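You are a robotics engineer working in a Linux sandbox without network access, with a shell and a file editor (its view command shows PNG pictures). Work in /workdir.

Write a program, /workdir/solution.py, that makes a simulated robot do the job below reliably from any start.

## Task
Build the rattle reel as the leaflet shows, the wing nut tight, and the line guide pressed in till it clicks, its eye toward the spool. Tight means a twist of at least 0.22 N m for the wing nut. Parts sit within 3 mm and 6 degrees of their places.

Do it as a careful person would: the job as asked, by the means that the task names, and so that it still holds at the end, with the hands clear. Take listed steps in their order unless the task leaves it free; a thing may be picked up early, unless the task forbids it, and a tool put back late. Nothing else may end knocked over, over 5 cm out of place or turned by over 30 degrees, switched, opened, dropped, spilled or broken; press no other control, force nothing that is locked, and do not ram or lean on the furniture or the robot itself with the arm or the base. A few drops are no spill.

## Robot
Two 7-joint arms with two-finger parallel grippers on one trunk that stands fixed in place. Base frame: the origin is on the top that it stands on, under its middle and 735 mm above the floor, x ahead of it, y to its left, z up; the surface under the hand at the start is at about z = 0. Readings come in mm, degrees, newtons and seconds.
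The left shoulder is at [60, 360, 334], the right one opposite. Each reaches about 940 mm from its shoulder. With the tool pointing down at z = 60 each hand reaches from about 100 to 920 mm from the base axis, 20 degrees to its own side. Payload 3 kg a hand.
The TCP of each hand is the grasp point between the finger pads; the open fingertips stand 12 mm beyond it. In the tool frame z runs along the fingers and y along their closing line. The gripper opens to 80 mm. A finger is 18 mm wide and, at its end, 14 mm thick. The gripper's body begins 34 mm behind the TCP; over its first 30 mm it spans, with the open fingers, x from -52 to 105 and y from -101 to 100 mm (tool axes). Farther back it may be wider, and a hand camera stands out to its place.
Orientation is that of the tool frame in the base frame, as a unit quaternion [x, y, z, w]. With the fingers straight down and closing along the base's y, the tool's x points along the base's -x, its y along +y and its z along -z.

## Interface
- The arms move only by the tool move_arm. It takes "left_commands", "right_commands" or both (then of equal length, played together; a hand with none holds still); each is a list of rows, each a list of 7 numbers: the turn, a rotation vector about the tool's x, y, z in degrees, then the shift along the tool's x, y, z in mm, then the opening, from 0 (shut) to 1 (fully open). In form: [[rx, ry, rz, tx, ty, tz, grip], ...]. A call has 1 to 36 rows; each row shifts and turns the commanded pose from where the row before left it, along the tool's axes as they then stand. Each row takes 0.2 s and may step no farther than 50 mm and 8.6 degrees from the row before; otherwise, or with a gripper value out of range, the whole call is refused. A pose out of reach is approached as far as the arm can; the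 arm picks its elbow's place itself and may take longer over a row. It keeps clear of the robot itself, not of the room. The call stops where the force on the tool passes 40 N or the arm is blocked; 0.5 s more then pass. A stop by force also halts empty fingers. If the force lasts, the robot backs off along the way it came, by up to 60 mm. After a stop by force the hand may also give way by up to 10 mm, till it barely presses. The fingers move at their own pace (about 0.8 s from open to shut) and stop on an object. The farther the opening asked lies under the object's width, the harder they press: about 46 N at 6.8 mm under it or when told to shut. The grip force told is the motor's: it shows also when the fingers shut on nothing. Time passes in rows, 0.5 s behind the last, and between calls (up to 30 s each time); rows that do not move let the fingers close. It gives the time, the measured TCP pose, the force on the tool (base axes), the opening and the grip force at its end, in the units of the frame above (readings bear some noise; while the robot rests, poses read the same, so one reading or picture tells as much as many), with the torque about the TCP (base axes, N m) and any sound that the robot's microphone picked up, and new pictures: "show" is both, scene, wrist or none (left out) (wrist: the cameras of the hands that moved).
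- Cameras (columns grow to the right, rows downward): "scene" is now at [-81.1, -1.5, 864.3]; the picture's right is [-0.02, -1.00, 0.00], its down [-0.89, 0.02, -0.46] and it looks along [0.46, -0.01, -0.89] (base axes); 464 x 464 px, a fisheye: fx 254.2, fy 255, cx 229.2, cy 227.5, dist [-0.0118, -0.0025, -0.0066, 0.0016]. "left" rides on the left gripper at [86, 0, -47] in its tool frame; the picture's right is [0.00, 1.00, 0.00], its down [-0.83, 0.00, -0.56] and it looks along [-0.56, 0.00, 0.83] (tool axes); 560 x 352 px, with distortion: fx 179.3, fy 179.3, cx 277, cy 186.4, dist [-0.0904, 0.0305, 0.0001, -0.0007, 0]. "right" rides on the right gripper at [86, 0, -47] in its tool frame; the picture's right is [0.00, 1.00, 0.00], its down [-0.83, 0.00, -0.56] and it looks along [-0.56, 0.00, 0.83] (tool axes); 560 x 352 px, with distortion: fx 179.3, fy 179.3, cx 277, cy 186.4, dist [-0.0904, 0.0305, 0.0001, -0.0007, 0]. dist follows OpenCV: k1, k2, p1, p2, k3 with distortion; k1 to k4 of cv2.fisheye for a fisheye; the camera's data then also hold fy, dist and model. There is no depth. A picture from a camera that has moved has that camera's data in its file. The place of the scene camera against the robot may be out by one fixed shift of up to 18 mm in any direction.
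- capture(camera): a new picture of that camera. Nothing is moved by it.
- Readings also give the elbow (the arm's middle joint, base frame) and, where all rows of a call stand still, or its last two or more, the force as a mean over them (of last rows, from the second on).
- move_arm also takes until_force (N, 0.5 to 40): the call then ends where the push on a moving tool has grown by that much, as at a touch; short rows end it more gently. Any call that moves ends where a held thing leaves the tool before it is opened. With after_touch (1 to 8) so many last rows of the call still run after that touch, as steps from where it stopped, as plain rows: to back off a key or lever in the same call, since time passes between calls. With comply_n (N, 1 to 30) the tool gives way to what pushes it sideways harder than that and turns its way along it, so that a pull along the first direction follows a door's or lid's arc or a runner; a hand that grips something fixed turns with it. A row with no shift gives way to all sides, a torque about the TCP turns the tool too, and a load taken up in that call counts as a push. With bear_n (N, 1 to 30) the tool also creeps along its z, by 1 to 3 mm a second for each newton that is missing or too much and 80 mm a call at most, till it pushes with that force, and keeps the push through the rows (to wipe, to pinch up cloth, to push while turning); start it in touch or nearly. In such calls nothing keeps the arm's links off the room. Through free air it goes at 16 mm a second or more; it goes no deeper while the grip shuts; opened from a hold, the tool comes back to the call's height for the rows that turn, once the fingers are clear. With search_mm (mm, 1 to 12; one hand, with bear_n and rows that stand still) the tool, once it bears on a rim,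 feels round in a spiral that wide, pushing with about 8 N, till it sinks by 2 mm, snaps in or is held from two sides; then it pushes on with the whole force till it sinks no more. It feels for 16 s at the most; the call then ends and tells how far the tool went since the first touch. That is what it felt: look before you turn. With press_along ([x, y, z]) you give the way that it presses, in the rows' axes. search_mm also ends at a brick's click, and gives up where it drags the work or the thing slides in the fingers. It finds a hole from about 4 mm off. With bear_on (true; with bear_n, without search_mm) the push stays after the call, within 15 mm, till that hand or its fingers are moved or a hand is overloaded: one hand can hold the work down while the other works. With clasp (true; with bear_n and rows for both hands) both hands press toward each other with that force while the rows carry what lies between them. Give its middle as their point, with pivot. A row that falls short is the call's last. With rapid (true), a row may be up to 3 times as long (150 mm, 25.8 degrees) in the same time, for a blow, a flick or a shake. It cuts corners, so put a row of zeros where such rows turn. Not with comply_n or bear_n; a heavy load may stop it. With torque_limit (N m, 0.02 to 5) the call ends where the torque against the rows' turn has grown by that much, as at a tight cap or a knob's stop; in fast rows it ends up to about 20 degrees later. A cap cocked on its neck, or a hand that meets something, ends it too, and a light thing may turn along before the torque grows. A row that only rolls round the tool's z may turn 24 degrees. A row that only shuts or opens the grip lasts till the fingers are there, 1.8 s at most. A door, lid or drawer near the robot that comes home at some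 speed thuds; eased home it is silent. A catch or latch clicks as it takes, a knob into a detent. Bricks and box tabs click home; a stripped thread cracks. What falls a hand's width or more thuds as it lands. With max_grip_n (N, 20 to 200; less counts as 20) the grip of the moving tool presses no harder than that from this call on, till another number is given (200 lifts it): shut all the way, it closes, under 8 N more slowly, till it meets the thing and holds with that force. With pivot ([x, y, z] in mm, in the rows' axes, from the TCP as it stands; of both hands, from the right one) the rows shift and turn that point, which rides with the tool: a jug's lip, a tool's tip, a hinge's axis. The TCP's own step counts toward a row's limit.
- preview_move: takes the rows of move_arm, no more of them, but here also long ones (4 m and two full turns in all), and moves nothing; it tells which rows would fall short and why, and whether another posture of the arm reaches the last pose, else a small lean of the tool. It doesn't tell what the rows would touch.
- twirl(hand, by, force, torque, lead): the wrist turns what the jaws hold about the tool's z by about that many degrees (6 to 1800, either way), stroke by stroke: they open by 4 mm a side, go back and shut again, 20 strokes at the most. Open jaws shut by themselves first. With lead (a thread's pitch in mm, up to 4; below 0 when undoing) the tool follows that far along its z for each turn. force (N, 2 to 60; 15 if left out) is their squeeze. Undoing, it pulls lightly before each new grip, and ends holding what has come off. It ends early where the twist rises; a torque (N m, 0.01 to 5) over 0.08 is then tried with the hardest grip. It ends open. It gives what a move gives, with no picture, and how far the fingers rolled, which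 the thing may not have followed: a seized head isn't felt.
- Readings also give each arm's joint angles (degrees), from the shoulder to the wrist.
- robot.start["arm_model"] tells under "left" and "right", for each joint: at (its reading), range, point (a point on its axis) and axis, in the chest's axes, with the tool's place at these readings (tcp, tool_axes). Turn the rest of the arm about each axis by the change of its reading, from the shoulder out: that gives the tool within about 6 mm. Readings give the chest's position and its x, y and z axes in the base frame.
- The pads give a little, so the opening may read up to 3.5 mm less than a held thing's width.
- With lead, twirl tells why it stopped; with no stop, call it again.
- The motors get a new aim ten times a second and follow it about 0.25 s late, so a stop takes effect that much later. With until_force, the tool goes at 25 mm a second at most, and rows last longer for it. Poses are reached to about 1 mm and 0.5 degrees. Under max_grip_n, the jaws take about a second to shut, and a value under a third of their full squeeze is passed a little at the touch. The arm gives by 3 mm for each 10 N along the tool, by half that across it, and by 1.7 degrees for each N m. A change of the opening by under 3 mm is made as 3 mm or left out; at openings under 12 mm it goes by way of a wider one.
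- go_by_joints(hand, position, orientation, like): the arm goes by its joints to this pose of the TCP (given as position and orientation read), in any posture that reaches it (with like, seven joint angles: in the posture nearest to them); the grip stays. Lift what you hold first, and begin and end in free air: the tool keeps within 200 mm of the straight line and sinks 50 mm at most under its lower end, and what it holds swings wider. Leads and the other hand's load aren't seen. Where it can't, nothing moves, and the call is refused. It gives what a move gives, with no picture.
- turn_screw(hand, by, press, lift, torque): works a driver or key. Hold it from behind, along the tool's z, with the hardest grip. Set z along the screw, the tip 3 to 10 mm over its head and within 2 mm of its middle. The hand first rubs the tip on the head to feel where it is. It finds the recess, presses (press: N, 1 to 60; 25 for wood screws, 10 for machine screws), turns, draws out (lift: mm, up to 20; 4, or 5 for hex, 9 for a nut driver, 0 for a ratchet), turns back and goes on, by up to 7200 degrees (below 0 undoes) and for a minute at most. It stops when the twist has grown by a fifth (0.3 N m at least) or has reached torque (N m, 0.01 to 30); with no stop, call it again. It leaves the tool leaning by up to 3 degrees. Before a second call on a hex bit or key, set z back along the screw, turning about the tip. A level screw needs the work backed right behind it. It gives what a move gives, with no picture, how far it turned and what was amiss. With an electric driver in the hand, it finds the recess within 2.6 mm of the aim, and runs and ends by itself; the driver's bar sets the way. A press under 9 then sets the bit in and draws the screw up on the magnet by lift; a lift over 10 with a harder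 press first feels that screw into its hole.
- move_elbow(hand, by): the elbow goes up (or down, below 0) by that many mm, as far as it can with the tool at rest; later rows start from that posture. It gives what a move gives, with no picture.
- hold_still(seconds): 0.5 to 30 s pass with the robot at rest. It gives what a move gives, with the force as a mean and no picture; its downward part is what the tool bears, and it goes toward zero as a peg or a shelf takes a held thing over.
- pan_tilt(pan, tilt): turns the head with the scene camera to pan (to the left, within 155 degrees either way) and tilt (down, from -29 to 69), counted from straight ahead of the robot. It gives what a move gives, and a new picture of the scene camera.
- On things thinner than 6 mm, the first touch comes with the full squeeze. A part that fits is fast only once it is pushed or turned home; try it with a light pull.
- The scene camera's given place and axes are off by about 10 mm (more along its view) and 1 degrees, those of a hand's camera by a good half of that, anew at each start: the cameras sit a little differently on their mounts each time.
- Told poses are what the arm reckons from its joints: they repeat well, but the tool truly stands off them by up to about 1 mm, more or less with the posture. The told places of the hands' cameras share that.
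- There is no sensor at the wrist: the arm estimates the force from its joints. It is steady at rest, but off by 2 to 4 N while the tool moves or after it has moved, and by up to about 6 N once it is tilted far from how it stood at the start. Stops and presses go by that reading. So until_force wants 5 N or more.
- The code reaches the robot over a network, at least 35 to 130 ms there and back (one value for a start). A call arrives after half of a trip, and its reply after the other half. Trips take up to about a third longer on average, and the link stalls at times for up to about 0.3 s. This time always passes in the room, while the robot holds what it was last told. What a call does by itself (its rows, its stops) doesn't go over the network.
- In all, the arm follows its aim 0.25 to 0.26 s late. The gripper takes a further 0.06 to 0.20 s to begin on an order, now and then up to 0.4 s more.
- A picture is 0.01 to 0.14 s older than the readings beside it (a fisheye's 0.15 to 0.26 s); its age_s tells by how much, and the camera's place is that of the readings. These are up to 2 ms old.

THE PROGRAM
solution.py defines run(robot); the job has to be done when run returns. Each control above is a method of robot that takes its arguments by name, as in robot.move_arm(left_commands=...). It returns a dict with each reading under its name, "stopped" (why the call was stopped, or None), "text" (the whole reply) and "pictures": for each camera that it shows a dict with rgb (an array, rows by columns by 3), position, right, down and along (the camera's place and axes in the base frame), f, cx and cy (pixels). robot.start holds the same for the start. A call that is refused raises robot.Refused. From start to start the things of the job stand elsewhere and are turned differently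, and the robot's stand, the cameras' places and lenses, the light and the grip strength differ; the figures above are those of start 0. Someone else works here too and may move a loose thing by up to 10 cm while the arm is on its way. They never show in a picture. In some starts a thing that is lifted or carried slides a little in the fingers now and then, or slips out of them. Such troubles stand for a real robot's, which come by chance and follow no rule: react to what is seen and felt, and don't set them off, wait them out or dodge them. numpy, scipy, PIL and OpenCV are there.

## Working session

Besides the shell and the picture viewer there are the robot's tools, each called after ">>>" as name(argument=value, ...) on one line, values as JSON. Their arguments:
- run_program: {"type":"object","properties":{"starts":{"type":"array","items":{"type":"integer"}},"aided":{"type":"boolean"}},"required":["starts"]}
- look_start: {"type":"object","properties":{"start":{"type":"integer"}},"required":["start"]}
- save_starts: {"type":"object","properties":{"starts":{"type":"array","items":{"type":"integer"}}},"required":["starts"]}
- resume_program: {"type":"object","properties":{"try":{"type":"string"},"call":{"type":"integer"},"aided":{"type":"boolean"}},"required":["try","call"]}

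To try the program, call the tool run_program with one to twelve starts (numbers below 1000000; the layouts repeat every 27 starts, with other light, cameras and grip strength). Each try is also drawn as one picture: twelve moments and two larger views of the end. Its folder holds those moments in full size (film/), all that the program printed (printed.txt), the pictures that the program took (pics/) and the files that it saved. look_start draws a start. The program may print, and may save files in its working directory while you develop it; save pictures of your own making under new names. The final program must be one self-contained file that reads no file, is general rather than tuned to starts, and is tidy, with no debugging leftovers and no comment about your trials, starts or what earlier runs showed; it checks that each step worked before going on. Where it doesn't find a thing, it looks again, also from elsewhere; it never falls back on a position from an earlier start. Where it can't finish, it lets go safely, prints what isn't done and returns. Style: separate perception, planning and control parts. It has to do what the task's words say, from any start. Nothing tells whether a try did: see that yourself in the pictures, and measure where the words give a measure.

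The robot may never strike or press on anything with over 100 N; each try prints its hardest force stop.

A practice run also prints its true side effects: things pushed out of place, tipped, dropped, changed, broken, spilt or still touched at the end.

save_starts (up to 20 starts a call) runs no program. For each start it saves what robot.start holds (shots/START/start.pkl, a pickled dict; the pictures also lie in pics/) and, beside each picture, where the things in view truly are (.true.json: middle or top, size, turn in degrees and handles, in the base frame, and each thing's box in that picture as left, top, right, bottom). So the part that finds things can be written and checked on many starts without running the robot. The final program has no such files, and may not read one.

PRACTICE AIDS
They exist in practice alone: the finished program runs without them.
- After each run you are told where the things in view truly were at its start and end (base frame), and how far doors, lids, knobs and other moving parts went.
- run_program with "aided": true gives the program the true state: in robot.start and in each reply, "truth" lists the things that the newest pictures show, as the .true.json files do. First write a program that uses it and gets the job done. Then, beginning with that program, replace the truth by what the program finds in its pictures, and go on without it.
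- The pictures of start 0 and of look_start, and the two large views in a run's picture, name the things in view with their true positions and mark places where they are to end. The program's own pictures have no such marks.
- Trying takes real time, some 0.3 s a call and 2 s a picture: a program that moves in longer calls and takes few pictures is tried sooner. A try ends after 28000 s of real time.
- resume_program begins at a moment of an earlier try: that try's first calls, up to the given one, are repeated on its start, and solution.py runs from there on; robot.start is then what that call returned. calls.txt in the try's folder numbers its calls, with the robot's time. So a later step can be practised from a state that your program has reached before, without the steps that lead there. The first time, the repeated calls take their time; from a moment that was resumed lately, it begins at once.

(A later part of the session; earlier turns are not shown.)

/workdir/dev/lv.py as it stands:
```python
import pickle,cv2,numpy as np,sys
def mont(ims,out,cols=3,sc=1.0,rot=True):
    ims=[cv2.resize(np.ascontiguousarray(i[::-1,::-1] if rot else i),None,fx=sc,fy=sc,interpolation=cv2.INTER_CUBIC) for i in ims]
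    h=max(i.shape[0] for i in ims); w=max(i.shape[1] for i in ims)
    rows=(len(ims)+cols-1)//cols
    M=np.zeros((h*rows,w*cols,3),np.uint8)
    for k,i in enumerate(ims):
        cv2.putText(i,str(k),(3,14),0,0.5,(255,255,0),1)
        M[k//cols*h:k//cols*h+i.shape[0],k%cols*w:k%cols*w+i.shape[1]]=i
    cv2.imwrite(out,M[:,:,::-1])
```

```bash
cd /workdir; cat src/c_vision.py src/d_detect.py
```

```text
# ======================================================================================
# Perception: cameras and edge fitting
# ======================================================================================

class Mount:
    """How a camera truly sits on its mount, against its told place (in the camera's axes)."""

    def __init__(self):
        self.error = Pose()
        self.board_colour = np.zeros(3)


class View:
    """One picture with the place that it was taken from."""

    def __init__(self, picture, mount, tool=None, opening=80.0):
        self.rgb = np.ascontiguousarray(picture["rgb"][:, :, :3])
        self.image = cv2.GaussianBlur(self.rgb.astype(np.float32), (0, 0), 0.6)
        self.focal = np.array([picture["f"], picture.get("fy", picture["f"])], float)
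        self.centre = np.array([picture["cx"], picture["cy"]], float)
        self.dist = np.r_[picture.get("dist", []), np.zeros(5)][:5]
        self.fisheye = picture.get("model") == "fisheye"
        axes = np.array([picture["right"], picture["down"], picture["along"]], float).T
        self.told = Pose(picture["position"], Rotation.from_matrix(axes).as_matrix())
        self.mount, self.tool, self.opening = mount, None, opening
        if tool is not None:
            self.tool = Pose(tool.p, self.told.R @ CAMERA_IN_TOOL.R.T)
            self.told = self.tool @ CAMERA_IN_TOOL
        self.drift = np.zeros(3)
        self.fields = {}

    @property
    def pose(self):
        return (self.told @ self.mount.error).shifted(self.drift)

    @property
    def eye(self):
        return self.pose.p

    def gripper(self):
        return [] if self.tool is None else [Body(gripper_shape(self.opening), self.tool.shifted(self.drift))]

    def project(self, points):
        """Pixels of the points, and which of them fall inside the picture."""
        q = self.pose.local(points)
        k = self.dist
        if self.fisheye:
            side = np.maximum(np.hypot(q[:, 0], q[:, 1]), 1e-9)
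            a = np.arctan2(side, q[:, 2])
            scale = a * (1 + k[0] * a ** 2 + k[1] * a ** 4 + k[2] * a ** 6 + k[3] * a ** 8) / side
            flat, ahead = q[:, :2] * scale[:, None], a < 1.05
        else:
            x, y = (q[:, :2] / np.maximum(q[:, 2:], 1e-3)).T
            r2 = x * x + y * y
            scale = 1 + k[0] * r2 + k[1] * r2 ** 2 + k[4] * r2 ** 3
            flat = np.c_[x * scale + 2 * k[2] * x * y + k[3] * (r2 + 2 * x * x),
                         y * scale + k[2] * (r2 + 2 * y * y) + 2 * k[3] * x * y]
            ahead = (q[:, 2] > 5) & (r2 < 3.5)
        pixels = np.clip(flat * self.focal + self.centre, -1e4, 1e4)
        size = np.array(self.rgb.shape[1::-1])
        return pixels, ahead & (pixels > 4).all(1) & (pixels < size - 5).all(1)

    def rays(self, pixels):
        K = np.array([[self.focal[0], 0, self.centre[0]], [0, self.focal[1], self.centre[1]], [0, 0, 1]])
        pixels = np.array(pixels, float).reshape(-1, 1, 2)
        if self.fisheye:
            flat = cv2.fisheye.undistortPoints(pixels, K, self.dist[:4])
        else:
            flat = cv2.undistortPointsIter(pixels, K, self.dist, None, None, (3, 40, 1e-8))
        return unit(np.c_[flat[:, 0], np.ones(len(flat))]) @ self.pose.R.T

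    def on_level(self, pixels, z):
        rays = self.rays(pixels)
        return self.eye + rays * ((z - self.eye[2]) / np.minimum(rays[:, 2], -1e-3))[:, None]

    def colours(self, pixels, image=None):
        """The picture's colours at an array of pixels of any shape."""
        image = self.image if image is None else image
        flat = np.asarray(pixels, np.float32).reshape(-1, 2)
        padded = np.resize(flat, (-(-len(flat) // 1000) * 1000, 2)).reshape(-1, 1000, 2)
        if not len(flat):
            return np.zeros((*np.shape(pixels)[:-1], image[0, 0].size))
        values = cv2.remap(image, padded, None, cv2.INTER_CUBIC, borderMode=cv2.BORDER_REPLICATE)
        return values.reshape(len(padded) * 1000, -1)[:len(flat)].reshape(*np.shape(pixels)[:-1], -1)

    def tones(self):
        red, green, blue = np.log(self.image + 6).transpose(2, 0, 1)
        return np.dstack([red - green, blue - green, green])

    def likeness(self, name):
        """Per pixel, 0 to 1: how much more it has this thing's colour than the board's or the table's."""
        def fitness(kind):
            usual, shading = COLOURS[kind]
            spread = np.diag([0.04, 0.045, 0.16]) ** 2 + np.outer(shading, shading)
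            gap = self.tones - self.mount.board_colour - usual
            return np.exp(-0.5 * (gap @ np.linalg.inv(spread) * gap).sum(2))

        if name not in self.fields:
            own = fitness(name)
            share = (own / (own + fitness("board") + fitness("table") + 0.003)).astype(np.float32)
            self.fields[name] = cv2.medianBlur(share, 5)
        return self.fields[name]

    def sees(self, points, others=(), grow=0.5):
        seen = self.project(points)[1]
        for other in [*others, *self.gripper()]:
            seen[seen] = ~other.hides(self.eye, points[seen], grow)
        return seen


def visible_edges(view, body, others=(), on_gripper=False):
    """Points of the body's edges in view, with their pixels, normals in the picture and darkness."""
    points, tangents, dark = body.shape.edges(body.pose.local(view.eye))
    points, tangents = body.pose(points), tangents @ body.pose.R.T
    lifted = points + 1.2 * unit(view.eye - points)
    seen = ~body.hides(view.eye, lifted, -0.3)
    seen &= view.project(points)[1] if on_gripper else view.sees(lifted, [b for b in others if b is not body], 0.8)
    points, tangents, dark = points[seen], tangents[seen], dark[seen]
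    pixels = view.project(points)[0]
    along = unit(view.project(points + 0.1 * tangents)[0] - pixels)
    return points, pixels, np.c_[-along[:, 1], along[:, 0]], dark


def edge_strength(view, pixels, normals, dark, reach):
    """Contrast across each edge point at offsets along its normal: (offsets, strengths)."""
    offsets = np.arange(-reach - 1.0, reach + 1.01, 0.5)
    along = np.c_[normals[:, 1], -normals[:, 0]]
    across = pixels[:, None] + offsets[:, None] * normals[:, None]
    profile = sum(view.colours(across + side * along[:, None]) for side in (-0.8, 0.0, 0.8)) / 3
    slope = profile[:, 2:] - profile[:, :-2]
    strength = np.linalg.norm(slope, axis=2)
    return offsets[1:-1], np.where(dark[:, None] * slope.sum(2) < 0, 0.0, strength)


def match_edges(view, pixels, normals, dark, reach):
    """For each edge point: how far off along its normal the picture's edge lies, and a weight."""
    offsets, strength = edge_strength(view, pixels, normals, dark, reach)
    before, here, after = strength[:, :-2], strength[:, 1:-1], strength[:, 2:]
    nearness = np.exp(-0.5 * (offsets[1:-1] / (0.6 * reach)) ** 2)
    merit = np.where((here > before) & (here >= after), np.sqrt(here) * nearness, 0.0)
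    rows, best = np.arange(len(pixels)), merit.argmax(1)
    a, b, c = before[rows, best], here[rows, best], after[rows, best]
    offset = offsets[1:-1][best] + 0.25 * (a - c) / np.minimum(a - 2 * b + c, -1e-6)
    found = merit[rows, best] > 0
    return np.where(found, offset, 0.0), found * np.clip((b - 3.0) / 12.0, 0, 1)


def fit(views, free, others=(), reaches=(4, 3, 2, 1.5, 1.5), mount=None, drift=0.0, focus=None):
    """Moves bodies till their edges lie on those of the pictures; gives the share that matched.

    free lists (body, sigmas) or (body, sigmas, frame): how far the body may shift along (mm) and
    turn about (degrees) the frame's axes. With mount, those are the same for the cameras' mounts,
    which the fingers then help to fix; drift is how far each view may stand off its told place.
    Edges near the focus count most.
    """
    mounts = list({id(v.mount): v.mount for v in views}.values()) if mount is not None else []
    to_radians = np.array([1, 1, 1, *[np.pi / 180] * 3])
    sigmas = np.concatenate([np.array(f[1]) * to_radians for f in free] +
                            [np.array(mount) * to_radians for _ in mounts] + [np.full(3 * len(views), drift)])
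    frames = [f[2] if len(f) > 2 else Pose(f[0].pose.p) for f in free]
    bodies = [f[0] for f in free]
    first_view = 6 * (len(free) + len(mounts))
    total = np.zeros(len(sigmas))
    share = 0.0
    for reach in reaches:
        rows, misses, weights = [], [], []
        for v, view in enumerate(views):
            items = list(enumerate(bodies))
            if mounts and view.tool is not None:
                items.append((None, Body(finger_marks(view.opening), view.tool.shifted(view.drift))))
            for b, body in items:
                points, pixels, normals, dark = visible_edges(view, body, [*bodies, *others], b is None)
                if not len(points):
                    continue
                miss, weight = match_edges(view, pixels, normals, dark, reach)
                if focus is not None:
                    weight = weight / (1 + (np.linalg.norm(points - focus, axis=1) / 70) ** 2)
                g = np.stack([((view.project(points + 0.05 * e)[0] - pixels) * normals).sum(1) / 0.05
                              for e in np.eye(3)], 1)
                J = np.zeros((len(points), len(sigmas)))
                if b is not None:
                    J[:, 6 * b:6 * b + 6] = np.c_[g @ frames[b].R, np.cross(points - frames[b].p, g) @ frames[b].R]
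                    J[:, first_view + 3 * v:first_view + 3 * v + 3] = -g
                if mounts:
                    m, cam = 6 * (len(free) + mounts.index(view.mount)), view.pose
                    J[:, m:m + 6] = -np.c_[g @ cam.R, np.cross(points - cam.p, g) @ cam.R]
                rows.append(J * sigmas)
                misses.append(miss)
                weights.append(weight)
        if not rows:
            return 0.0
        J, miss, weight = np.vstack(rows), np.concatenate(misses), np.concatenate(weights)
        step = np.zeros(len(sigmas))
        for scale in (0.7 * reach, 0.5 * reach, 0.35 * reach, 0.3 * reach):
            w = weight / (1 + ((miss - J @ step) / scale) ** 2) ** 2 / 0.7 ** 2
            step = np.linalg.solve(J.T @ (J * w[:, None]) + np.eye(len(step)), J.T @ (w * miss) - total)
        share = float(np.mean(weight * (np.abs(miss - J @ step) < 0.7)))
        total += step
        step = step * sigmas
        for b, body in enumerate(bodies):
            shift, spin = frames[b].R @ step[6 * b:6 * b + 3], frames[b].R @ step[6 * b + 3:6 * b + 6]
            body.pose = body.pose.turned(Rotation.from_rotvec(spin).as_matrix(), frames[b].p).shifted(shift)
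            frames[b] = frames[b].shifted(shift)
        for k, m in enumerate(mounts):
            d = step[6 * (len(free) + k):][:6]
            m.error = m.error @ Pose(d[:3], Rotation.from_rotvec(d[3:]).as_matrix())
        for v, view in enumerate(views):
            view.drift = view.drift + step[first_view + 3 * v:][:3]
    return share


def edge_field(view, blur):
    """Per pixel, the doubled direction of the edge there; its length nears 1 on a clear edge."""
    if blur not in view.fields:
        gx = cv2.Sobel(view.image, cv2.CV_32F, 1, 0, scale=0.25)
        gy = cv2.Sobel(view.image, cv2.CV_32F, 0, 1, scale=0.25)
        xx, yy, xy = (gx * gx).sum(2), (gy * gy).sum(2), (gx * gy).sum(2)
        field = np.dstack([xx - yy, 2 * xy]) / (xx + yy + 12.0 ** 2)[:, :, None]
        view.fields[blur] = cv2.GaussianBlur(field, (0, 0), blur)
    return view.fields[blur]


def scan(views, body, shifts, others=(), blur=1.0, most=250, on_gripper=False):
    """How well the body's edges agree with the pictures (-1 to 1) at each of the shifts."""
    score, count = np.zeros(len(shifts)), 0
    for view in views:
        points, _, normals, _ = visible_edges(view, body, others, on_gripper)
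        keep = slice(None, None, len(points) // most + 1)
        points, (nx, ny) = points[keep], normals[keep].T
        if len(points):
            pixels = view.project((points + shifts[:, None]).reshape(-1, 3))[0]
            size = np.array(view.rgb.shape[1::-1])
            col, row = np.clip(np.rint(pixels), 0, size - 1).astype(int).T
            field = edge_field(view, blur)[row, col].reshape(len(shifts), -1, 2)
            score += field[:, :, 0] @ (nx * nx - ny * ny) + field[:, :, 1] @ (2 * nx * ny)
            count += len(points)
    return score / max(count, 20)


def grid(reach, step, axes=(EX, EY)):
    ticks = np.arange(-round(reach / step), round(reach / step) + 1) * step
    return np.array(list(itertools.product(ticks, repeat=len(axes)))) @ np.array(axes)


# ======================================================================================
# Perception: the board, the cameras' mounts and the parts
# ======================================================================================

FOUND, SURE = 0.3, 0.6
# A rung has the colour of its rack, and so agrees less with its picture.
FAINTNESS = {"rung": 0.6}


def top_view(view, frame, half, step, z):
    """The picture laid flat on level z of the frame: (colours, which cells are in view)."""
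    xs, ys = np.meshgrid(np.arange(-half[0], half[0] + 1, step), np.arange(-half[1], half[1] + 1, step))
    pixels, inside = view.project(frame(np.c_[xs.ravel(), ys.ravel(), np.full(xs.size, z)]))
    return view.colours(pixels).reshape(*xs.shape, 3), inside.reshape(xs.shape)


def find_board(view):
    """The blue parts board in the head's picture, to about 2 cm, or None."""
    step, middle = 5.0, np.array([350.0, 0.0, 0.0])
    xs, ys = np.meshgrid(np.arange(-310, 311, step), np.arange(-170, 171, step))
    on_board = (np.abs(xs) < BOARD_HALF[0]) & (np.abs(ys) < BOARD_HALF[1])
    cells = np.c_[xs.ravel(), ys.ravel(), np.full(xs.size, BOARD_TOP + 3)]
    wood = (BOARD.distance(cells) < 1) | (BRACKET.distance(BRACKET_ON_BOARD.local(cells)) < 1)
    pattern = np.where(on_board & ~wood.reshape(xs.shape), 1.0, -1.0).astype(np.float32)
    best = (-1.0, None)
    for yaw in range(0, 180, 2):
        frame = upright(middle, yaw)
        colours, inside = top_view(view, frame, (750, 750), step, BOARD_TOP)
        blueness = np.log((colours[:, :, 2].clip(0) + 8) / (colours[:, :, 0].clip(0) + 8))
        blue = (np.clip(blueness / 0.15, 0, 1) * inside).astype(np.float32)
        for flip in (0, 180):
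            scores = cv2.matchTemplate(blue, pattern[::-1, ::-1] if flip else pattern, cv2.TM_CCORR)
            _, score, _, corner = cv2.minMaxLoc(scores / (pattern > 0).sum())
            if score > best[0]:
                best = (score, upright(frame([corner[0] * step - 440, corner[1] * step - 580, 0]), yaw + flip))
    return best[1] if best[0] > 0.35 else None


def seat_camera_on_fingers(views):
    """A first, rough correction of a hand camera's place from where it sees the fingers."""
    view = views[0]
    for reach, step, blur in ((16, 1.6, 2.0), (2, 0.5, 1.0)):
        shifts = grid(reach, step, np.eye(3))
        score = sum(scan([v], Body(finger_marks(v.opening), v.tool), shifts @ v.pose.R.T, blur=blur,
< truncated lines 292-293 >
....error = view.mount.error @ Pose(-shifts[score.argmax()])


def calibrate(views, board, bracket):
    """Fixes a hand camera's mount and the places of board and bracket; gives the share matched."""
    seat_camera_on_fingers(views)
    for view in views:
        seen = board.at(board.pose)
        for reach, step, blur in ((51, 3.0, 2.5), (4, 1.0, 1.0)):
            shifts = grid(reach, step)
            score = scan([view], seen, shifts, blur=blur)
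            score += scan([view], bracket.at(seen.pose @ BRACKET_ON_BOARD), shifts, blur=blur)
            seen.pose = seen.pose.shifted(shifts[score.argmax()])
        view.drift = board.pose.p - seen.pose.p
    offset = np.median([view.drift for view in views], axis=0)
    board.pose = board.pose.shifted(-offset)
    for view in views:
        view.drift = np.zeros(3)
    loose = (5, 5, 2, 0, 0, 2)
    fit(views, [(board, loose)], reaches=(9, 7, 6, 5, 4, 3), mount=(3, 3, 3, 1, 1, 1), drift=0.1)
    bracket.pose = board.pose @ BRACKET_ON_BOARD
    return fit(views, [(board, loose), (bracket, loose)], reaches=(3, 2.5, 2, 1.5, 1.5),
               mount=(3, 3, 3, 1, 1, 1), drift=0.2)


def locate_leaflet(views, scene):
    shifts = grid(48, 3.0, scene.board.pose.R.T[:2])
    tries = [scene.leaflet.at(scene.leaflet.pose.turned(turn(EZ, yaw))) for yaw in range(-6, 7)]
    scores = np.array([scan(views, body, shifts, [scene.board], blur=1.5) for body in tries])
    best, shift = np.unravel_index(scores.argmax(), scores.shape)
    if scores.max() > 0.4:
        scene.leaflet.pose = tries[best].pose.shifted(shifts[shift])
        fit(views, [(scene.leaflet, (5, 5, 0, 1, 0, 2), scene.leaflet.pose)], [scene.board])


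def learn_board_colour(views, scene):
    points = scene.board.pose(grid(130, 13, (2 * EX, EY)) + (BOARD_TOP + 1) * EZ)
    tones = [view.colours(view.project(points[view.sees(points, scene.solids())])[0], view.tones) for view in views]
    views[0].mount.board_colour = np.median(np.vstack(tones), axis=0)


def overlap(views, body, others):
    """How well the body's outline and the patch of its colour cover each other, 0 to 1."""
    common = either = 0.0
    for view in views:
        pixels, inside = view.project(body.pose(body.shape.corners))
        if inside.mean() > 0.5:
            low, high = pixels.min(0), pixels.max(0)
            ticks = [np.linspace(a - 0.3 * (b - a), b + 0.3 * (b - a), 40) for a, b in zip(low, high)]
            pixels = np.stack(np.meshgrid(*ticks), -1).reshape(-1, 2)
            rays, depth = view.rays(pixels), np.linalg.norm(body.middle - view.eye)
            depths = np.minimum(depth, (body.lowest + 3 - view.eye[2]) / np.minimum(rays[:, 2], -1e-3))
            seen = view.sees(view.eye + rays * depths[:, None], others, 1.0)
            covered = body.hides(view.eye, view.eye + 2 * depth * rays[seen])
            like = view.colours(pixels[seen], view.likeness(body.name))[:, 0].clip(0, 1)
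            common += (like * covered).sum()
            either += np.maximum(like, covered).sum() + 0.1 * (~seen).sum()
    return common / max(either, 100.0)


def settle(views, body, others, sigmas, reach=0.0):
    """Lays the body on its picture from up to reach mm off; gives how well it agrees there, 0 to 1."""
    if reach:
        shifts = grid(reach, reach / 5)
        body.pose = body.pose.shifted(shifts[scan(views, body, shifts, others).argmax()])
    share = fit(views, [(body, sigmas, Pose(body.middle))], others, reaches=(4, 3, 2, 1.5))
    return float(np.sqrt(share * overlap(views, body, others)))


def colour_peaks(views, name, scene, frame, half, most):
    """Places within the area round the frame where the part's colour stands on the table in all views."""
    step, shape = 3.0, SHAPES[name]
    xs, ys = np.meshgrid(np.arange(-half[0], half[0] + 1, step), np.arange(-half[1], half[1] + 1, step))
    points = frame(np.c_[xs.ravel(), ys.ravel(), np.zeros(xs.size)])
    size = np.ptp(shape.corners, axis=0)
    points[:, 2] = scene.ground(points) + min(size.min() / 2, 8.0)
    total, count = np.zeros(xs.size), np.zeros(xs.size)
    for view in views:
        seen = view.sees(points, scene.solids(), 1.0)
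        seen[seen] = view.sees(points[seen], [scene.stand, scene.leaflet, Body(MASTS, Pose())], 6.0)
        total[seen] += view.colours(view.project(points[seen])[0], view.likeness(name))[:, 0]
        count += seen
    colour = (total / (count + 0.3)).reshape(xs.shape)
    blur = np.median(size) / 4 / step
    merit = cv2.GaussianBlur(colour, (0, 0), blur) - cv2.GaussianBlur(colour, (0, 0), 4 * blur)
    peaks = np.flatnonzero((merit >= cv2.dilate(merit, np.ones((int(4 * blur) | 3,) * 2))) & (merit > 0.1))
    return points[peaks[np.argsort(-merit.ravel()[peaks])][:most]]


def stances(name, place, scene):
    """The ways in which the part may rest with its middle over the place: lists of poses, with sigmas."""
    shape = SHAPES[name]
    foot = shape.corners[shape.corners[:, 2] < 1.5] * [1, 1, 0]
    level = np.median(scene.ground(place + 0.4 * foot))
    slope = np.linalg.lstsq(np.c_[foot[:, :2], np.ones(len(foot))], scene.ground(place + foot), rcond=None)[0]
    place = np.array([*place[:2], level])
    spins = [turn(EZ, yaw) for yaw in range(0, PERIODS.get(name, 1), 6 if "half" in name else 12)]
    yield [resting(shape, place, R) for R in spins], (3, 3, 0.5, 0.7, 0.7, 6)
    if "half" in name and 0.03 < np.hypot(*slope[:2]) < 0.4:
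        tipped = turn_between(EZ, unit([-slope[0], -slope[1], 1]))
        yield [Pose([*resting(shape, place, tipped).p[:2], slope[2] + 1], tipped @ R) for R in spins], (4, 4, 3, 5, 5, 6)
    if name == "wing nut":
        yield [resting(shape, place, turn(EZ, yaw) @ turn(EY, 20)) for yaw in range(0, 360, 15)], (3, 3, 2, 8, 8, 8)
    for tilt in LYING.get(name, [])[:1]:
        yield [resting(shape, place, turn(EZ, yaw) @ turn(EX, tilt)) for yaw in range(0, 360, 15)], (3, 3, 0.5, 1, 1, 10)


def recognise(views, name, place, scene):
    """The likeliest pose of such a part at about this place: (agreement, body)."""
    others, found = scene.solids(), []
    middle = np.array([*place[:2], scene.ground(place[None])[0] + 10])
    views = sorted((view for view in views if view.sees(middle[None], others)[0]),
                   key=lambda view: np.linalg.norm(view.eye - middle))[:3]
    shifts = grid(*((12, 2.0) if "half" in name else (6, 1.2)))
    for poses, sigmas in stances(name, place, scene):
        bodies = [Body(SHAPES[name], pose, name) for pose in poses]
        scores = np.array([scan(views, body, shifts, others, most=150) for body in bodies])
        for k in np.argsort(-scores.max(1))[:3]:
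            bodies[k].pose = bodies[k].pose.shifted(shifts[scores[k].argmax()])
            found.append((settle(views, bodies[k], others, sigmas), bodies[k]))
    return max(found, key=lambda item: item[0])


def refit_held(view, held, grip, others):
    """Finds how a part sits in the fingers now; gives the share of its edges that matched."""
    def pinch(body):
        across = view.tool.R[:, 1]
        return Pose(body.pose(grip.pinch), np.c_[unit(np.cross(across, -body.pose.axis)), across, -body.pose.axis])

    def refit(body):
        spin = 2.0 * (body.name in PERIODS)
        return fit([view], [(body, (0.5, 0.3, 1.0, 0.5, 2.0, spin), pinch(body))], others), body

    if "half" in held.name:
        turned = [held.at(held.pose @ Pose(R=turn(EZ, yaw))) for yaw in range(-20, 21, 2)]
        held.pose = max(turned, key=lambda body: scan([view], body, np.zeros((1, 3)), others, most=600)[0]).pose
    frame = pinch(held)
    share, best = refit(held.at(held.pose))
    if share < SURE:
        shifts = grid(10, 1.0, (0.5 * frame.R[:, 0], frame.R[:, 2]))
        tries = [held.at(held.pose.turned(turn(frame.R[:, 1], tip), frame.p)) for tip in range(-42, 43, 3)]
        scores = np.array([scan([view], body, shifts, others) for body in tries])
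        for k in np.argsort(-scores.max(1))[:3]:
            other_share, other = refit(tries[k].at(tries[k].pose.shifted(shifts[scores[k].argmax()])))
            if other_share > share + 0.15:
                share, best = other_share, other
    held.pose = best.pose
    return share


class Scene:
    """What the robot knows to stand on the table."""

    AREA = (400, 300)

    def __init__(self, board_pose):
        self.board = Body(BOARD, board_pose, "board")
        self.bracket = Body(BRACKET, board_pose @ BRACKET_ON_BOARD, "bracket")
        self.leaflet = Body(LEAFLET, board_pose @ LEAFLET_BEHIND_BOARD, "leaflet")
        self.stand = Body(STAND, Pose(), "stand")
        self.loose, self.built, self.empty_spots = [], [], []

    @property
    def axle(self):
        return self.bracket.pose([*AXLE_AT, 0])

    def solids(self, without=None):
        fixed = [self.board, self.bracket, self.leaflet, self.stand]
        return [body for body in fixed + self.loose + self.built if body is not without]

    def ground(self, points):
        """The height of the broad, level top that lies under each point."""
        heights = np.zeros(len(points))
        for body in [self.board, self.bracket, *(b for b in self.built if "half" in b.name)]:
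            for frame, *size in body.shape.boxes + body.shape.cylinders:
                q = np.abs((body.pose @ frame).local(points))[:, :2]
                if len(size) == 2:
                    on = (np.hypot(*q.T) < size[0]) & (size[0] > 20)
                else:
                    on = (q < size[0][:2]).all(1) & (size[0][:2].min() > 10)
                heights[on] = np.maximum(heights[on], body.pose(frame.p)[2] + np.atleast_1d(size[-1])[-1])
        return heights

    def register(self, view, focus, held):
        """Shifts the view till the fixed things, above all near the focus, lie on their pictures."""
        fixed = [(body, np.zeros(6)) for body in (self.board, self.bracket)]
        fit([view], fixed, self.solids() + held, reaches=(3, 2, 1.5, 1.5), drift=0.5, focus=focus)

    def fitted(self, name):
        return next(body for body in [self.bracket, *self.built] if body.name == name)

    def refit_spool(self, views, held=(), focus=None):
        """Follows the red half, which has some play and can turn on its bushing, with all that it carries."""
        red = self.fitted("red half")
        rungs = [body for body in self.built if body.name == "rung"]
        spool = Body(spool_shape(11, 44, BELL_PINS, [red.pose.local(rung.pose.p)[:2] for rung in rungs]), red.pose)
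        others = [body for body in self.solids(red) if body not in rungs]
        fit(views, [(spool, (0.3, 0.3, 0.2, 0, 0, 3))], [*others, *held], focus=focus)
        change = spool.pose @ red.pose.inverse()
        for body in self.built[self.built.index(red):]:
            body.pose = change @ body.pose

    def refit_nut(self, view, height):
        """Follows the wing nut, which has been turned down to about this height."""
        nut = self.fitted("wing nut")
        tries = [nut.at(upright([*nut.pose.p[:2], height], yaw)) for yaw in range(0, 180, 4)]
        nut.pose = max(tries, key=lambda body: scan([view], body, grid(1, 1), self.solids(nut)).max()).pose
        fit([view], [(nut, (0.3, 0.3, 1.0, 0, 0, 3))], self.solids(nut))

    def stance_of(self, views, rung):
        """A fitted rung as the views show it: upright, or leaning in its hole."""
        others, pivot = self.solids(rung), rung.pose([0, 0, 4])
        tries = [rung.at(rung.pose)] + [rung.at(rung.pose.turned(turn(toward(way), lean), pivot))
                                        for lean in (8, 13) for way in range(0, 360, 15)]
        scores = np.array([scan(views, body, grid(1, 1), others).max() for body in tries])
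        tries = [tries[k] for k in {0, *np.argsort(-scores)[:2]}]
        shares = [fit(views, [(body, (0.5, 0.5, 0.5, 2, 2, 0), Pose(pivot))], others) for body in tries]
        self.shares = shares
        return max(zip(shares, tries), key=lambda item: item[0] - 0.1 * (item[1].pose.tilt > 5))

    def search(self, views, name, count=1, near=None, reach=130, least=FOUND):
        """Looks for loose parts of this name, anywhere or near a place, and takes them into the scene."""
        frame, half = (self.board.pose, self.AREA) if near is None else (Pose(near), (reach, reach))
        found = [recognise(views, name, place, self) for place in colour_peaks(views, name, self, frame, half, count + 3)]
        taken = []
        for agreement, body in sorted(found, key=lambda item: -item[0]):
            doubted = any(np.linalg.norm(body.middle - spot) < 10 for spot in self.empty_spots)
            apart = all(np.linalg.norm(body.middle - other.middle) > 12 for other in taken)
            if agreement > (SURE if doubted else least) and apart and len(taken) < count:
                taken.append(body)
                if body.pose.tilt < 3.5:
                    body.pose = body.pose.turned(turn_between(body.pose.axis, EZ), body.middle)
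        self.loose += taken
        return taken

    def confirm(self, view, part):
        """Refits a loose part to a near view, or looks for it round about; tells whether it is still there."""
        spin = 4 if part.name in PERIODS or part.pose.tilt > 45 else 0
        tip = 2.0 if 3 < part.pose.tilt < 45 else 0.2
        tries = {reach: part.at(part.pose) for reach in (0.0, 4.0)}
        scores = {reach: settle([view], body, self.solids(part), (3, 3, tip / 2, tip, tip, spin), reach)
                  for reach, body in tries.items()}
        reach = max(scores, key=lambda reach: scores[reach] - 0.015 * reach)
        self.agreement = agreement = scores[reach] / FAINTNESS.get(part.name, 1.0)
        if agreement < SURE:
            self.loose.remove(part)
            if self.search([view], part.name, near=part.middle, least=max(FOUND, agreement + 0.1)) or agreement < FOUND:
                self.empty_spots.append(part.middle)
                return False
            self.loose.append(part)
        part.pose = tries[reach].pose
        return True

    def shows(self, view, part):
        """Whether the view shows the fitted part in its place."""
        seen, others = part.at(part.pose), self.solids(part)
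        self.count = len(visible_edges(view, part, others)[0])
        self.seen = seen
        self.share = share = fit([view], [(seen, (0.5, 0.5, 1.0, 1, 1, 3 * (part.name in PERIODS)))], others)
        return self.count > 20 and share > 0.5 and np.linalg.norm(seen.middle - part.middle) < 3.0

    def hanging(self, views, part):
        """The part where it hangs over its place, if the views show it there."""
        shifts = np.outer(np.arange(4.0, 100.0), EZ)
        seen = part.at(part.pose.shifted(shifts[scan(views, part, shifts, self.solids(part)).argmax()]))
        agreement = settle(views, seen, self.solids(part), (1, 1, 2, 3, 3, 3 * (part.name in PERIODS)))
        return seen if agreement > SURE and seen.middle[2] > part.middle[2] + 3.0 else None
```

```bash
cd /workdir; cat dev/tools.py; for s in 0 5; do echo == $s; uniq runs/031_start$s/log.txt | head -60 | cut -c1-220; done
```

```text
import pickle,sys,glob,os
from lv import mont
exec(''.join(open(f).read() for f in sorted(glob.glob('/workdir/src/*.py'))))
np.set_printoptions(precision=2,suppress=True,linewidth=160)
def overlay(view,bodies,others=(),sc=4,pad=12,box=None,grip=False,draw=True):
    E=[visible_edges(view,b,[*bodies,*others],grip)[1] for b in bodies]; A=np.vstack(E)
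    if box is None:
        if not len(A): return np.zeros((20,20,3),np.uint8)
        lo=np.maximum(A.min(0)-pad,0).astype(int); hi=np.minimum(A.max(0)+pad,view.rgb.shape[1::-1]).astype(int)
    else: lo,hi=np.array(box[:2]),np.array(box[2:])
    if sc>20: sc=sc/max(hi-lo)
    im=cv2.resize(view.rgb[lo[1]:hi[1],lo[0]:hi[0]],None,fx=sc,fy=sc,interpolation=cv2.INTER_CUBIC)
    if draw:
      for e,col in zip(E,itertools.cycle([(0,255,0),(0,255,255),(255,0,255)])):
        for q in (e-lo+0.5)*sc-0.5: cv2.circle(im,(int(q[0]*16),int(q[1]*16)),10,col,-1,cv2.LINE_AA,4)
    return im
def old_views():
    M={h:Mount() for h in HANDS}
    for h,d in [('left',[2.69,-2.22,-3.37]),('right',[3.66,2.7,-1])]:
        M[h].error=Pose(np.array(d)@CAMERA_IN_TOOL.R,Rotation.from_rotvec([-.5,.28,-.28],degrees=True).as_matrix())
    out=[]
    for f in ['005','006']:
        out.append([View(v['pic'],M[v['h']],Pose(*v['pose']),v['w']) for v in pickle.load(open(f'/workdir/runs/{f}_start0/views.pkl','rb'))])
    return M,out[0],out[1]
def measure(views,make,dims,pose,sig,reaches=(5,4,3,2,2,1.5,1.5),others=(),dsig=2.0,drift=0.3,fixed=()):
    """joint fit of dimensions and pose"""
    keys=[k for k in dims if k not in fixed]; dims=dict(dims); body=Body(make(**dims),pose); n=len(keys)
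    S=np.r_[np.full(n,dsig),np.array(sig)*[1,1,1,.01745,.01745,.01745],np.full(3*len(views),drift)]; tot=np.zeros(len(S))
    for reach in reaches:
        JJ=[];MM=[];WW=[]
        for v,view in enumerate(views):
            eye=body.pose.local(view.eye); P0=body.pose(body.shape.edges(eye)[0])
            pts,px,nr,dk=visible_edges(view,body,others)
            if not len(pts): continue
            idx=np.array([np.abs(P0-p).sum(1).argmin() for p in pts])
            m,w=match_edges(view,px,nr,dk,reach)
            g=np.stack([((view.project(pts+0.05*e)[0]-px)*nr).sum(1)/0.05 for e in np.eye(3)],1)
            J=np.zeros((len(pts),len(S)))
            for i,k in enumerate(keys):
                for h in (1e-5,-1e-5):
                    P1=body.pose(make(**{**dims,k:dims[k]+h}).edges(eye)[0])
                    if len(P1)==len(P0): J[:,i]=((P1-P0)[idx]*g).sum(1)/h; break
            J[:,n:n+6]=np.c_[g,np.cross(pts-body.pose.p,g)]; J[:,n+6+3*v:n+9+3*v]=-g
            JJ.append(J*S);MM.append(m);WW.append(w)
        J,m,w0=np.vstack(JJ),np.concatenate(MM),np.concatenate(WW); st=np.zeros(len(S))
        for sc in (.7*reach,.5*reach,.35*reach,.3*reach):
            w=w0/(1+((m-J@st)/sc)**2)**2/.49; H=J.T@(J*w[:,None])+np.eye(len(S)); st=np.linalg.solve(H,J.T@(w*m)-tot)
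        tot+=st; d=st*S
        for i,k in enumerate(keys): dims[k]+=d[i]
        body=Body(make(**dims),body.pose.turned(Rotation.from_rotvec(d[n+3:n+6]).as_matrix()).shifted(d[n:n+3]))
        for v,view in enumerate(views): view.drift=view.drift+d[n+6+3*v:n+9+3*v]
    sd=np.sqrt(np.diag(np.linalg.inv(H)))*S
    print(' '.join('%s=%.2f(%.2f)'%(k,dims[k],sd[i]) for i,k in enumerate(keys)),'| p',body.pose.p,'yaw %.2f tilt %.2f'%(body.pose.yaw,body.pose.tilt),'share %.2f'%np.mean(w0*(np.abs(m-J@st)<.7)))
    return body
NAMES = {"spool spacer": "spacer", "spool bushing": "bushing", "red spool half": "red half", "cream spool half": "cream half", "reel bell": "bell", "spool rung": "rung", "drag washer": "washer", "wing nut": "wing nut", "line guide": "guide"}
def unpack(v,mount):
    tool=Pose(*v['tool']); cam=tool@CAMERA_IN_TOOL
    pic=dict(rgb=cv2.imdecode(v['jpg'],1),f=v['focal'][0],fy=v['focal'][1],cx=v['centre'][0],cy=v['centre'][1],dist=v['dist'],position=cam.p,right=cam.R[:,0],down=cam.R[:,1],along=cam.R[:,2])
    w=View(pic,mount,tool,v['opening']); w.meta=v; return w
def load(f):
    d=pickle.load(open(f,'rb')); M={h:Mount() for h in HANDS}
    return d,M,[unpack(v,M[v['hand']]) for v in d['views']]
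def show_mount(m): return 't',(CAMERA_IN_TOOL.R@m.error.p).round(2),'r',Rotation.from_matrix(m.error.R).as_rotvec(degrees=True).round(2)
def cal(s):
    d,M,V=load(f'/workdir/runs/010_start{s}/data.pkl'); c=pickle.load(open('/workdir/dev/cal.pkl','rb'))[s]
    for h in HANDS: M[h].error=Pose(*c[0][h])
    for v,dr in zip(V,c[1]): v.drift=dr
    sc=Scene(Pose(*c[2])); sc.bracket.pose=Pose(*c[3]); return d,sc,V
STARTS=[0,2,3,7,8,9,12,21,23,24]
def crop(v,c,r,size=260):
    px=v.project(np.array([c],float))[0][0]; rr=r*179/np.linalg.norm(v.eye-c)*1.1
    m=np.array([[size/2/rr,0,size/2-px[0]*size/2/rr],[0,size/2/rr,size/2-px[1]*size/2/rr]])
    return cv2.warpAffine(v.rgb,m,(size,size),flags=cv2.INTER_CUBIC),m
def cropover(v,body,r,size=260,others=(),c=None):
    im,m=crop(v,body.pose([0,0,body.shape.skin(50)[:,2].max()/2]) if c is None else c,r,size)
    for q in visible_edges(v,body,others)[1]@m[:,:2].T+m[:,2]: cv2.circle(im,(int(q[0]*16),int(q[1]*16)),12,(0,255,0),-1,cv2.LINE_AA,4)
    return im
def true_bodies(d):
    out=[]
    for t in d['truth']:
        if t['name'] in NAMES:
            n=NAMES[t['name']]; b=Body(SHAPES[n],upright([*t['centre'][:2],t['centre'][2]-t['size'][2]/2],t['yaw']),n); b.t=t
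            if t['tilt']<3: b.pose.p[2]=t['foot_top_z'][0]
            out.append(b)
    return out
def rundir(r): return glob.glob('/workdir/runs/%03d_start*'%int(r))[0]
def loadrun(r):
    d=pickle.load(open(rundir(r)+'/data.pkl','rb')); V=[]
    for v in d['views']:
        m=Mount(); m.error=Pose(*v['mount']); m.board_colour=v['board_colour']; w=unpack(v,m); w.drift=v['drift']; V.append(w)
    return d,V
class _A: pass
def loadstate(d,k):
    S=d['states'][k][1]; sc=Scene(Pose(*S['fixed'][0])); sc.bracket.pose=Pose(*S['fixed'][1]); sc.leaflet.pose=Pose(*S['fixed'][2])
    sc.loose,sc.built=([Body(SHAPES[n],Pose(*p),n) for n,p in S[q]] for q in ('loose','built'))
    arms={}
    for h in HANDS:
        a=arms[h]=_A(); a.chain=Chain(S['model'],h); a.joints=a.chain.rest; a.parked=S['arms'][h][3]
    return sc,arms
def heldbody(v):
    n,p,R=v.meta['held']; return Body(SHAPES[n],v.tool.shifted(v.drift)@Pose(p,R),n)
== 0
 search red half 7 [(array([ 176., -250.,   32.]), 11)]
 search cream half 7 [(array([237.,  25.,  24.]), 0)]
 search bell 7 [(array([ 469., -466.,    9.]), 0), (array([ 635., -276.,    9.]), 0), (array([ 480., -337.,   21.]), 0)]
 search spacer 7 [(array([  92., -107.,   18.]), 0)]
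 search wing nut 7 [(array([ 498., -428.,   11.]), 7)]
0 place_part spacer call 28 t 50 short 0
 take l c3.7 lean -31 hd -15>30 fall 50 agr 0.63 moved [1.3 0.4 0. ] w 22.1/24
 held 0.70 end 51.9 d [-0.1 -0.1 -0.4] [0. 2. 0.] off [-0.3  0.3 -0.3] 
 seen True 0.82 n101 [-0.5 -0.3  0.3] true (array([-0.3,  0.1, -0.8]), 101.0, 0)
1 place_part bushing call 46 t 95 short 0
 take l c1.5 lean 0 hd 0>-15 fall 0 agr 0.83 moved [ 1.   0.8 -0. ] w 11.8/12
 held 0.82 end 0.0 d [-0.1  0.1 -0.6] [-0.1 -0.1  0. ] off [ 1.   1.1 -0.3] 
 seen True 0.56 n156 [ 0.5 -0.1  0.5] true (array([-1.3, -0.9, -0.3]), -59.0, 0)
2 move_away bell call 64 t 121 short 0
 no transfer
2 move_away bell call 68 t 132 short 0
 no transfer
2 move_away bell call 72 t 139 short 0
 no transfer
2 move_away wing nut call 76 t 147 short 0
 no transfer
2 move_away bell call 80 t 154 short 0
 no transfer
2 move_away bell call 84 t 161 short 0
 no transfer
2 place_part red half call 88 t 169 short 0
 take l c6.5 lean 20 hd -117>113 fall 11 agr 0.66 moved [ 1.4  1.  -0.8] w 21.1/22
 held 0.65 end 11.2 d [-0.1 -0.  -0.8] [-2.   0.1 -2.9] off [ 2.   0.5 -0.2] 
 seen True 0.67 n542 [ 0.1 -1.3 -0.6] true (array([-1.3, -0.9, -0.8]), -168.0, 0)
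3 place_part bell call 118 t 206 short 8
Trying again: no bell is seen where a hand can take it.
3 place_part bell call 118 t 206 short 8
 search bell 2 [(array([ 469., -466.,    9.]), 0)]
Trying again: no bell is seen where a hand can take it.
3 place_part bell call 126 t 233 short 8
 search bell 2 [(array([ 636., -277.,    9.]), 0)]
Trying again: no bell is seen where a hand can take it.
3 place_part bell call 132 t 252 short 8
 search bell 2 [(array([ 480., -337.,   21.]), 0)]
Trying again: no bell is seen where a hand can take it.
3 place_part bell call 138 t 270 short 8
 search bell 2 [(array([ 470., -466.,    9.]), 0)]
Trying again: no bell is seen where a hand can take it.
3 place_part bell call 144 t 288 short 8
 search bell 2 [(array([ 636., -277.,    9.]), 0)]
Trying again: no bell is seen where a hand can take it.
3 place_part bell call 150 t 307 short 8
 search bell 2 [(array([ 479., -337.,   21.]), 0)]
Trying again: no bell is seen where a hand can take it.
3 place_part bell call 156 t 326 short 8
 search bell 2 [(array([ 470., -466.,    9.]), 0)]
Trying again: no bell is seen where a hand can take it.
3 place_part bell call 162 t 346 short 8
 search bell 2 [(array([ 636., -277.,    9.]), 0)]
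Trying again: no bell is seen where a hand can take it.
3 place_part bell call 168 t 366 short 8
 search bell 2 [(array([ 480., -337.,   21.]), 0)]
Trying again: no bell is seen where a hand can take it.
3 place_part bell call 174 t 387 short 8
 search bell 2 [(array([ 470., -466.,    9.]), 0)]
== 5
 search red half 7 [(array([143., -68.,  34.]), 0)]
 search cream half 7 [(array([237.,  26.,  25.]), 0)]
 search bell 7 [(array([ 468., -450.,    9.]), 0), (array([ 555., -367.,    9.]), 0), (array([ 336., -395.,    8.]), 0)]
 search spacer 7 [(array([320., -18.,  18.]), 0)]
 search wing nut 7 [(array([ 244., -255.,   22.]), 4)]
0 place_part spacer call 27 t 47 short 0
 take l c1.8 lean -9 hd -105>0 fall 50 agr 0.94 moved [ 0.2 -0.3  0. ] w 22.9/24
 held 0.78 end 51.5 d [ 0.   0.  -0.6] [ 0.   1.7 -0. ] off [ 0.1  0.4 -0.6] 
 seen True 0.83 n102 [-0.1  0.2  0.5] true (array([ 0.1, -0.6, -0.4]), 137.0, 0)
1 place_part bushing call 45 t 94 short 0
 take l c1.5 lean 0 hd -15>-15 fall 0 agr 0.85 moved [ 1.4 -0.3  0. ] w 11.3/12
 held 0.93 end 0.0 d [-0.1 -0.  -0.8] [-0.2  1.  -0. ] off [ 0.8  0.3 -0.6] 
 seen True 0.65 n155 [ 0.4 -0.3  0.3] true (array([-0.9, -0.6,  0.1]), -35.0, 0)
2 move_away bell call 63 t 120 short 0
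 no transfer
2 move_away bell call 67 t 130 short 0
 no transfer
2 move_away bell call 71 t 137 short 0
 take ASIDE tilt 0>0 l c5.1 lean 9 hd -136>-45 fall 0 agr 0.62 moved [ 0.1 -0.5  0. ] w 12.6/14
 search bell 1 [(array([292., -54.,  21.]), 0)]
2 move_away bell call 86 t 165 short 0
 no transfer
2 move_away bell call 90 t 175 short 0
 no transfer
2 move_away wing nut call 94 t 182 short 0
 search wing nut 1 []
 take ASIDE tilt 2>0 l c3.8 lean 0 hd -4>-90 fall 0 agr 0.59 moved [ 0.7 -0.3 -0. ] w 16.0/18
 search wing nut 1 [(array([ 390., -350.,   22.]), 0)]
2 place_part red half call 109 t 209 short 0
 take l c3.3 lean -20 hd -68>-67 fall 9 agr 0.78 moved [ 0.  -0.3 -0. ] w 19.9/22
 held 0.78 end 8.1 d [-0.4 -0.3 -0.1] [ 0.3  0.1 -0. ] off [-0.   0.6 -0.5] 
 seen True 0.74 n580 [-1.   0.2 -0.4] true (array([-0.9, -0.6, -0.4]), -45.0, 0)
3 place_part bell call 127 t 236 short 0
 take l c2.2 lean -9 hd -45>-135 fall 0 agr 0.62 moved [ 0.4 -0.2  0. ] w 13.2/14
 held 0.65 end 5.4 d [-0.1  0.3 -0.5] [0.  0.1 0. ] off [ 0.6  0.1 -1.1] yaw 74.9
 seen False 0.00 n0 [0. 0. 0.] true (array([-0.5,  0.1,  0.7]), 111.0, 0)
 seen True 0.52 n24 [-0.1  0.1 -0. ] true (array([-0.5,  0.1,  0.7]), 111.0, 0)
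4 place_part bell call 148 t 263 short 0
Trying again: no bell is seen where a hand can take it.
4 place_part bell call 148 t 263 short 0
 search bell 2 [(array([ 467., -451.,    9.]), 0)]
Trying again: no bell is seen where a hand can take it.
4 place_part bell call 156 t 282 short 0
 search bell 2 [(array([ 554., -368.,    9.]), 0)]
Trying again: no bell is seen where a hand can take it.
4 place_part bell call 162 t 298 short 0
 search bell 2 [(array([ 467., -451.,    9.]), 0)]
Trying again: no bell is seen where a hand can take it.
4 place_part bell call 168 t 314 short 0
 search bell 2 [(array([ 554., -368.,    9.]), 0)]
Trying again: no bell is seen where a hand can take it.
4 place_part bell call 174 t 328 short 0
 search bell 2 [(array([ 467., -451.,    9.]), 0)]
Trying again: no bell is seen where a hand can take it.
4 place_part bell call 180 t 342 short 0
 search bell 2 [(array([ 554., -368.,    9.]), 0)]
Trying again: no bell is seen where a hand can take it.
4 place_part bell call 186 t 359 short 0
 search bell 2 [(array([ 467., -451.,    9.]), 0)]
Trying again: no bell is seen where a hand can take it.
```

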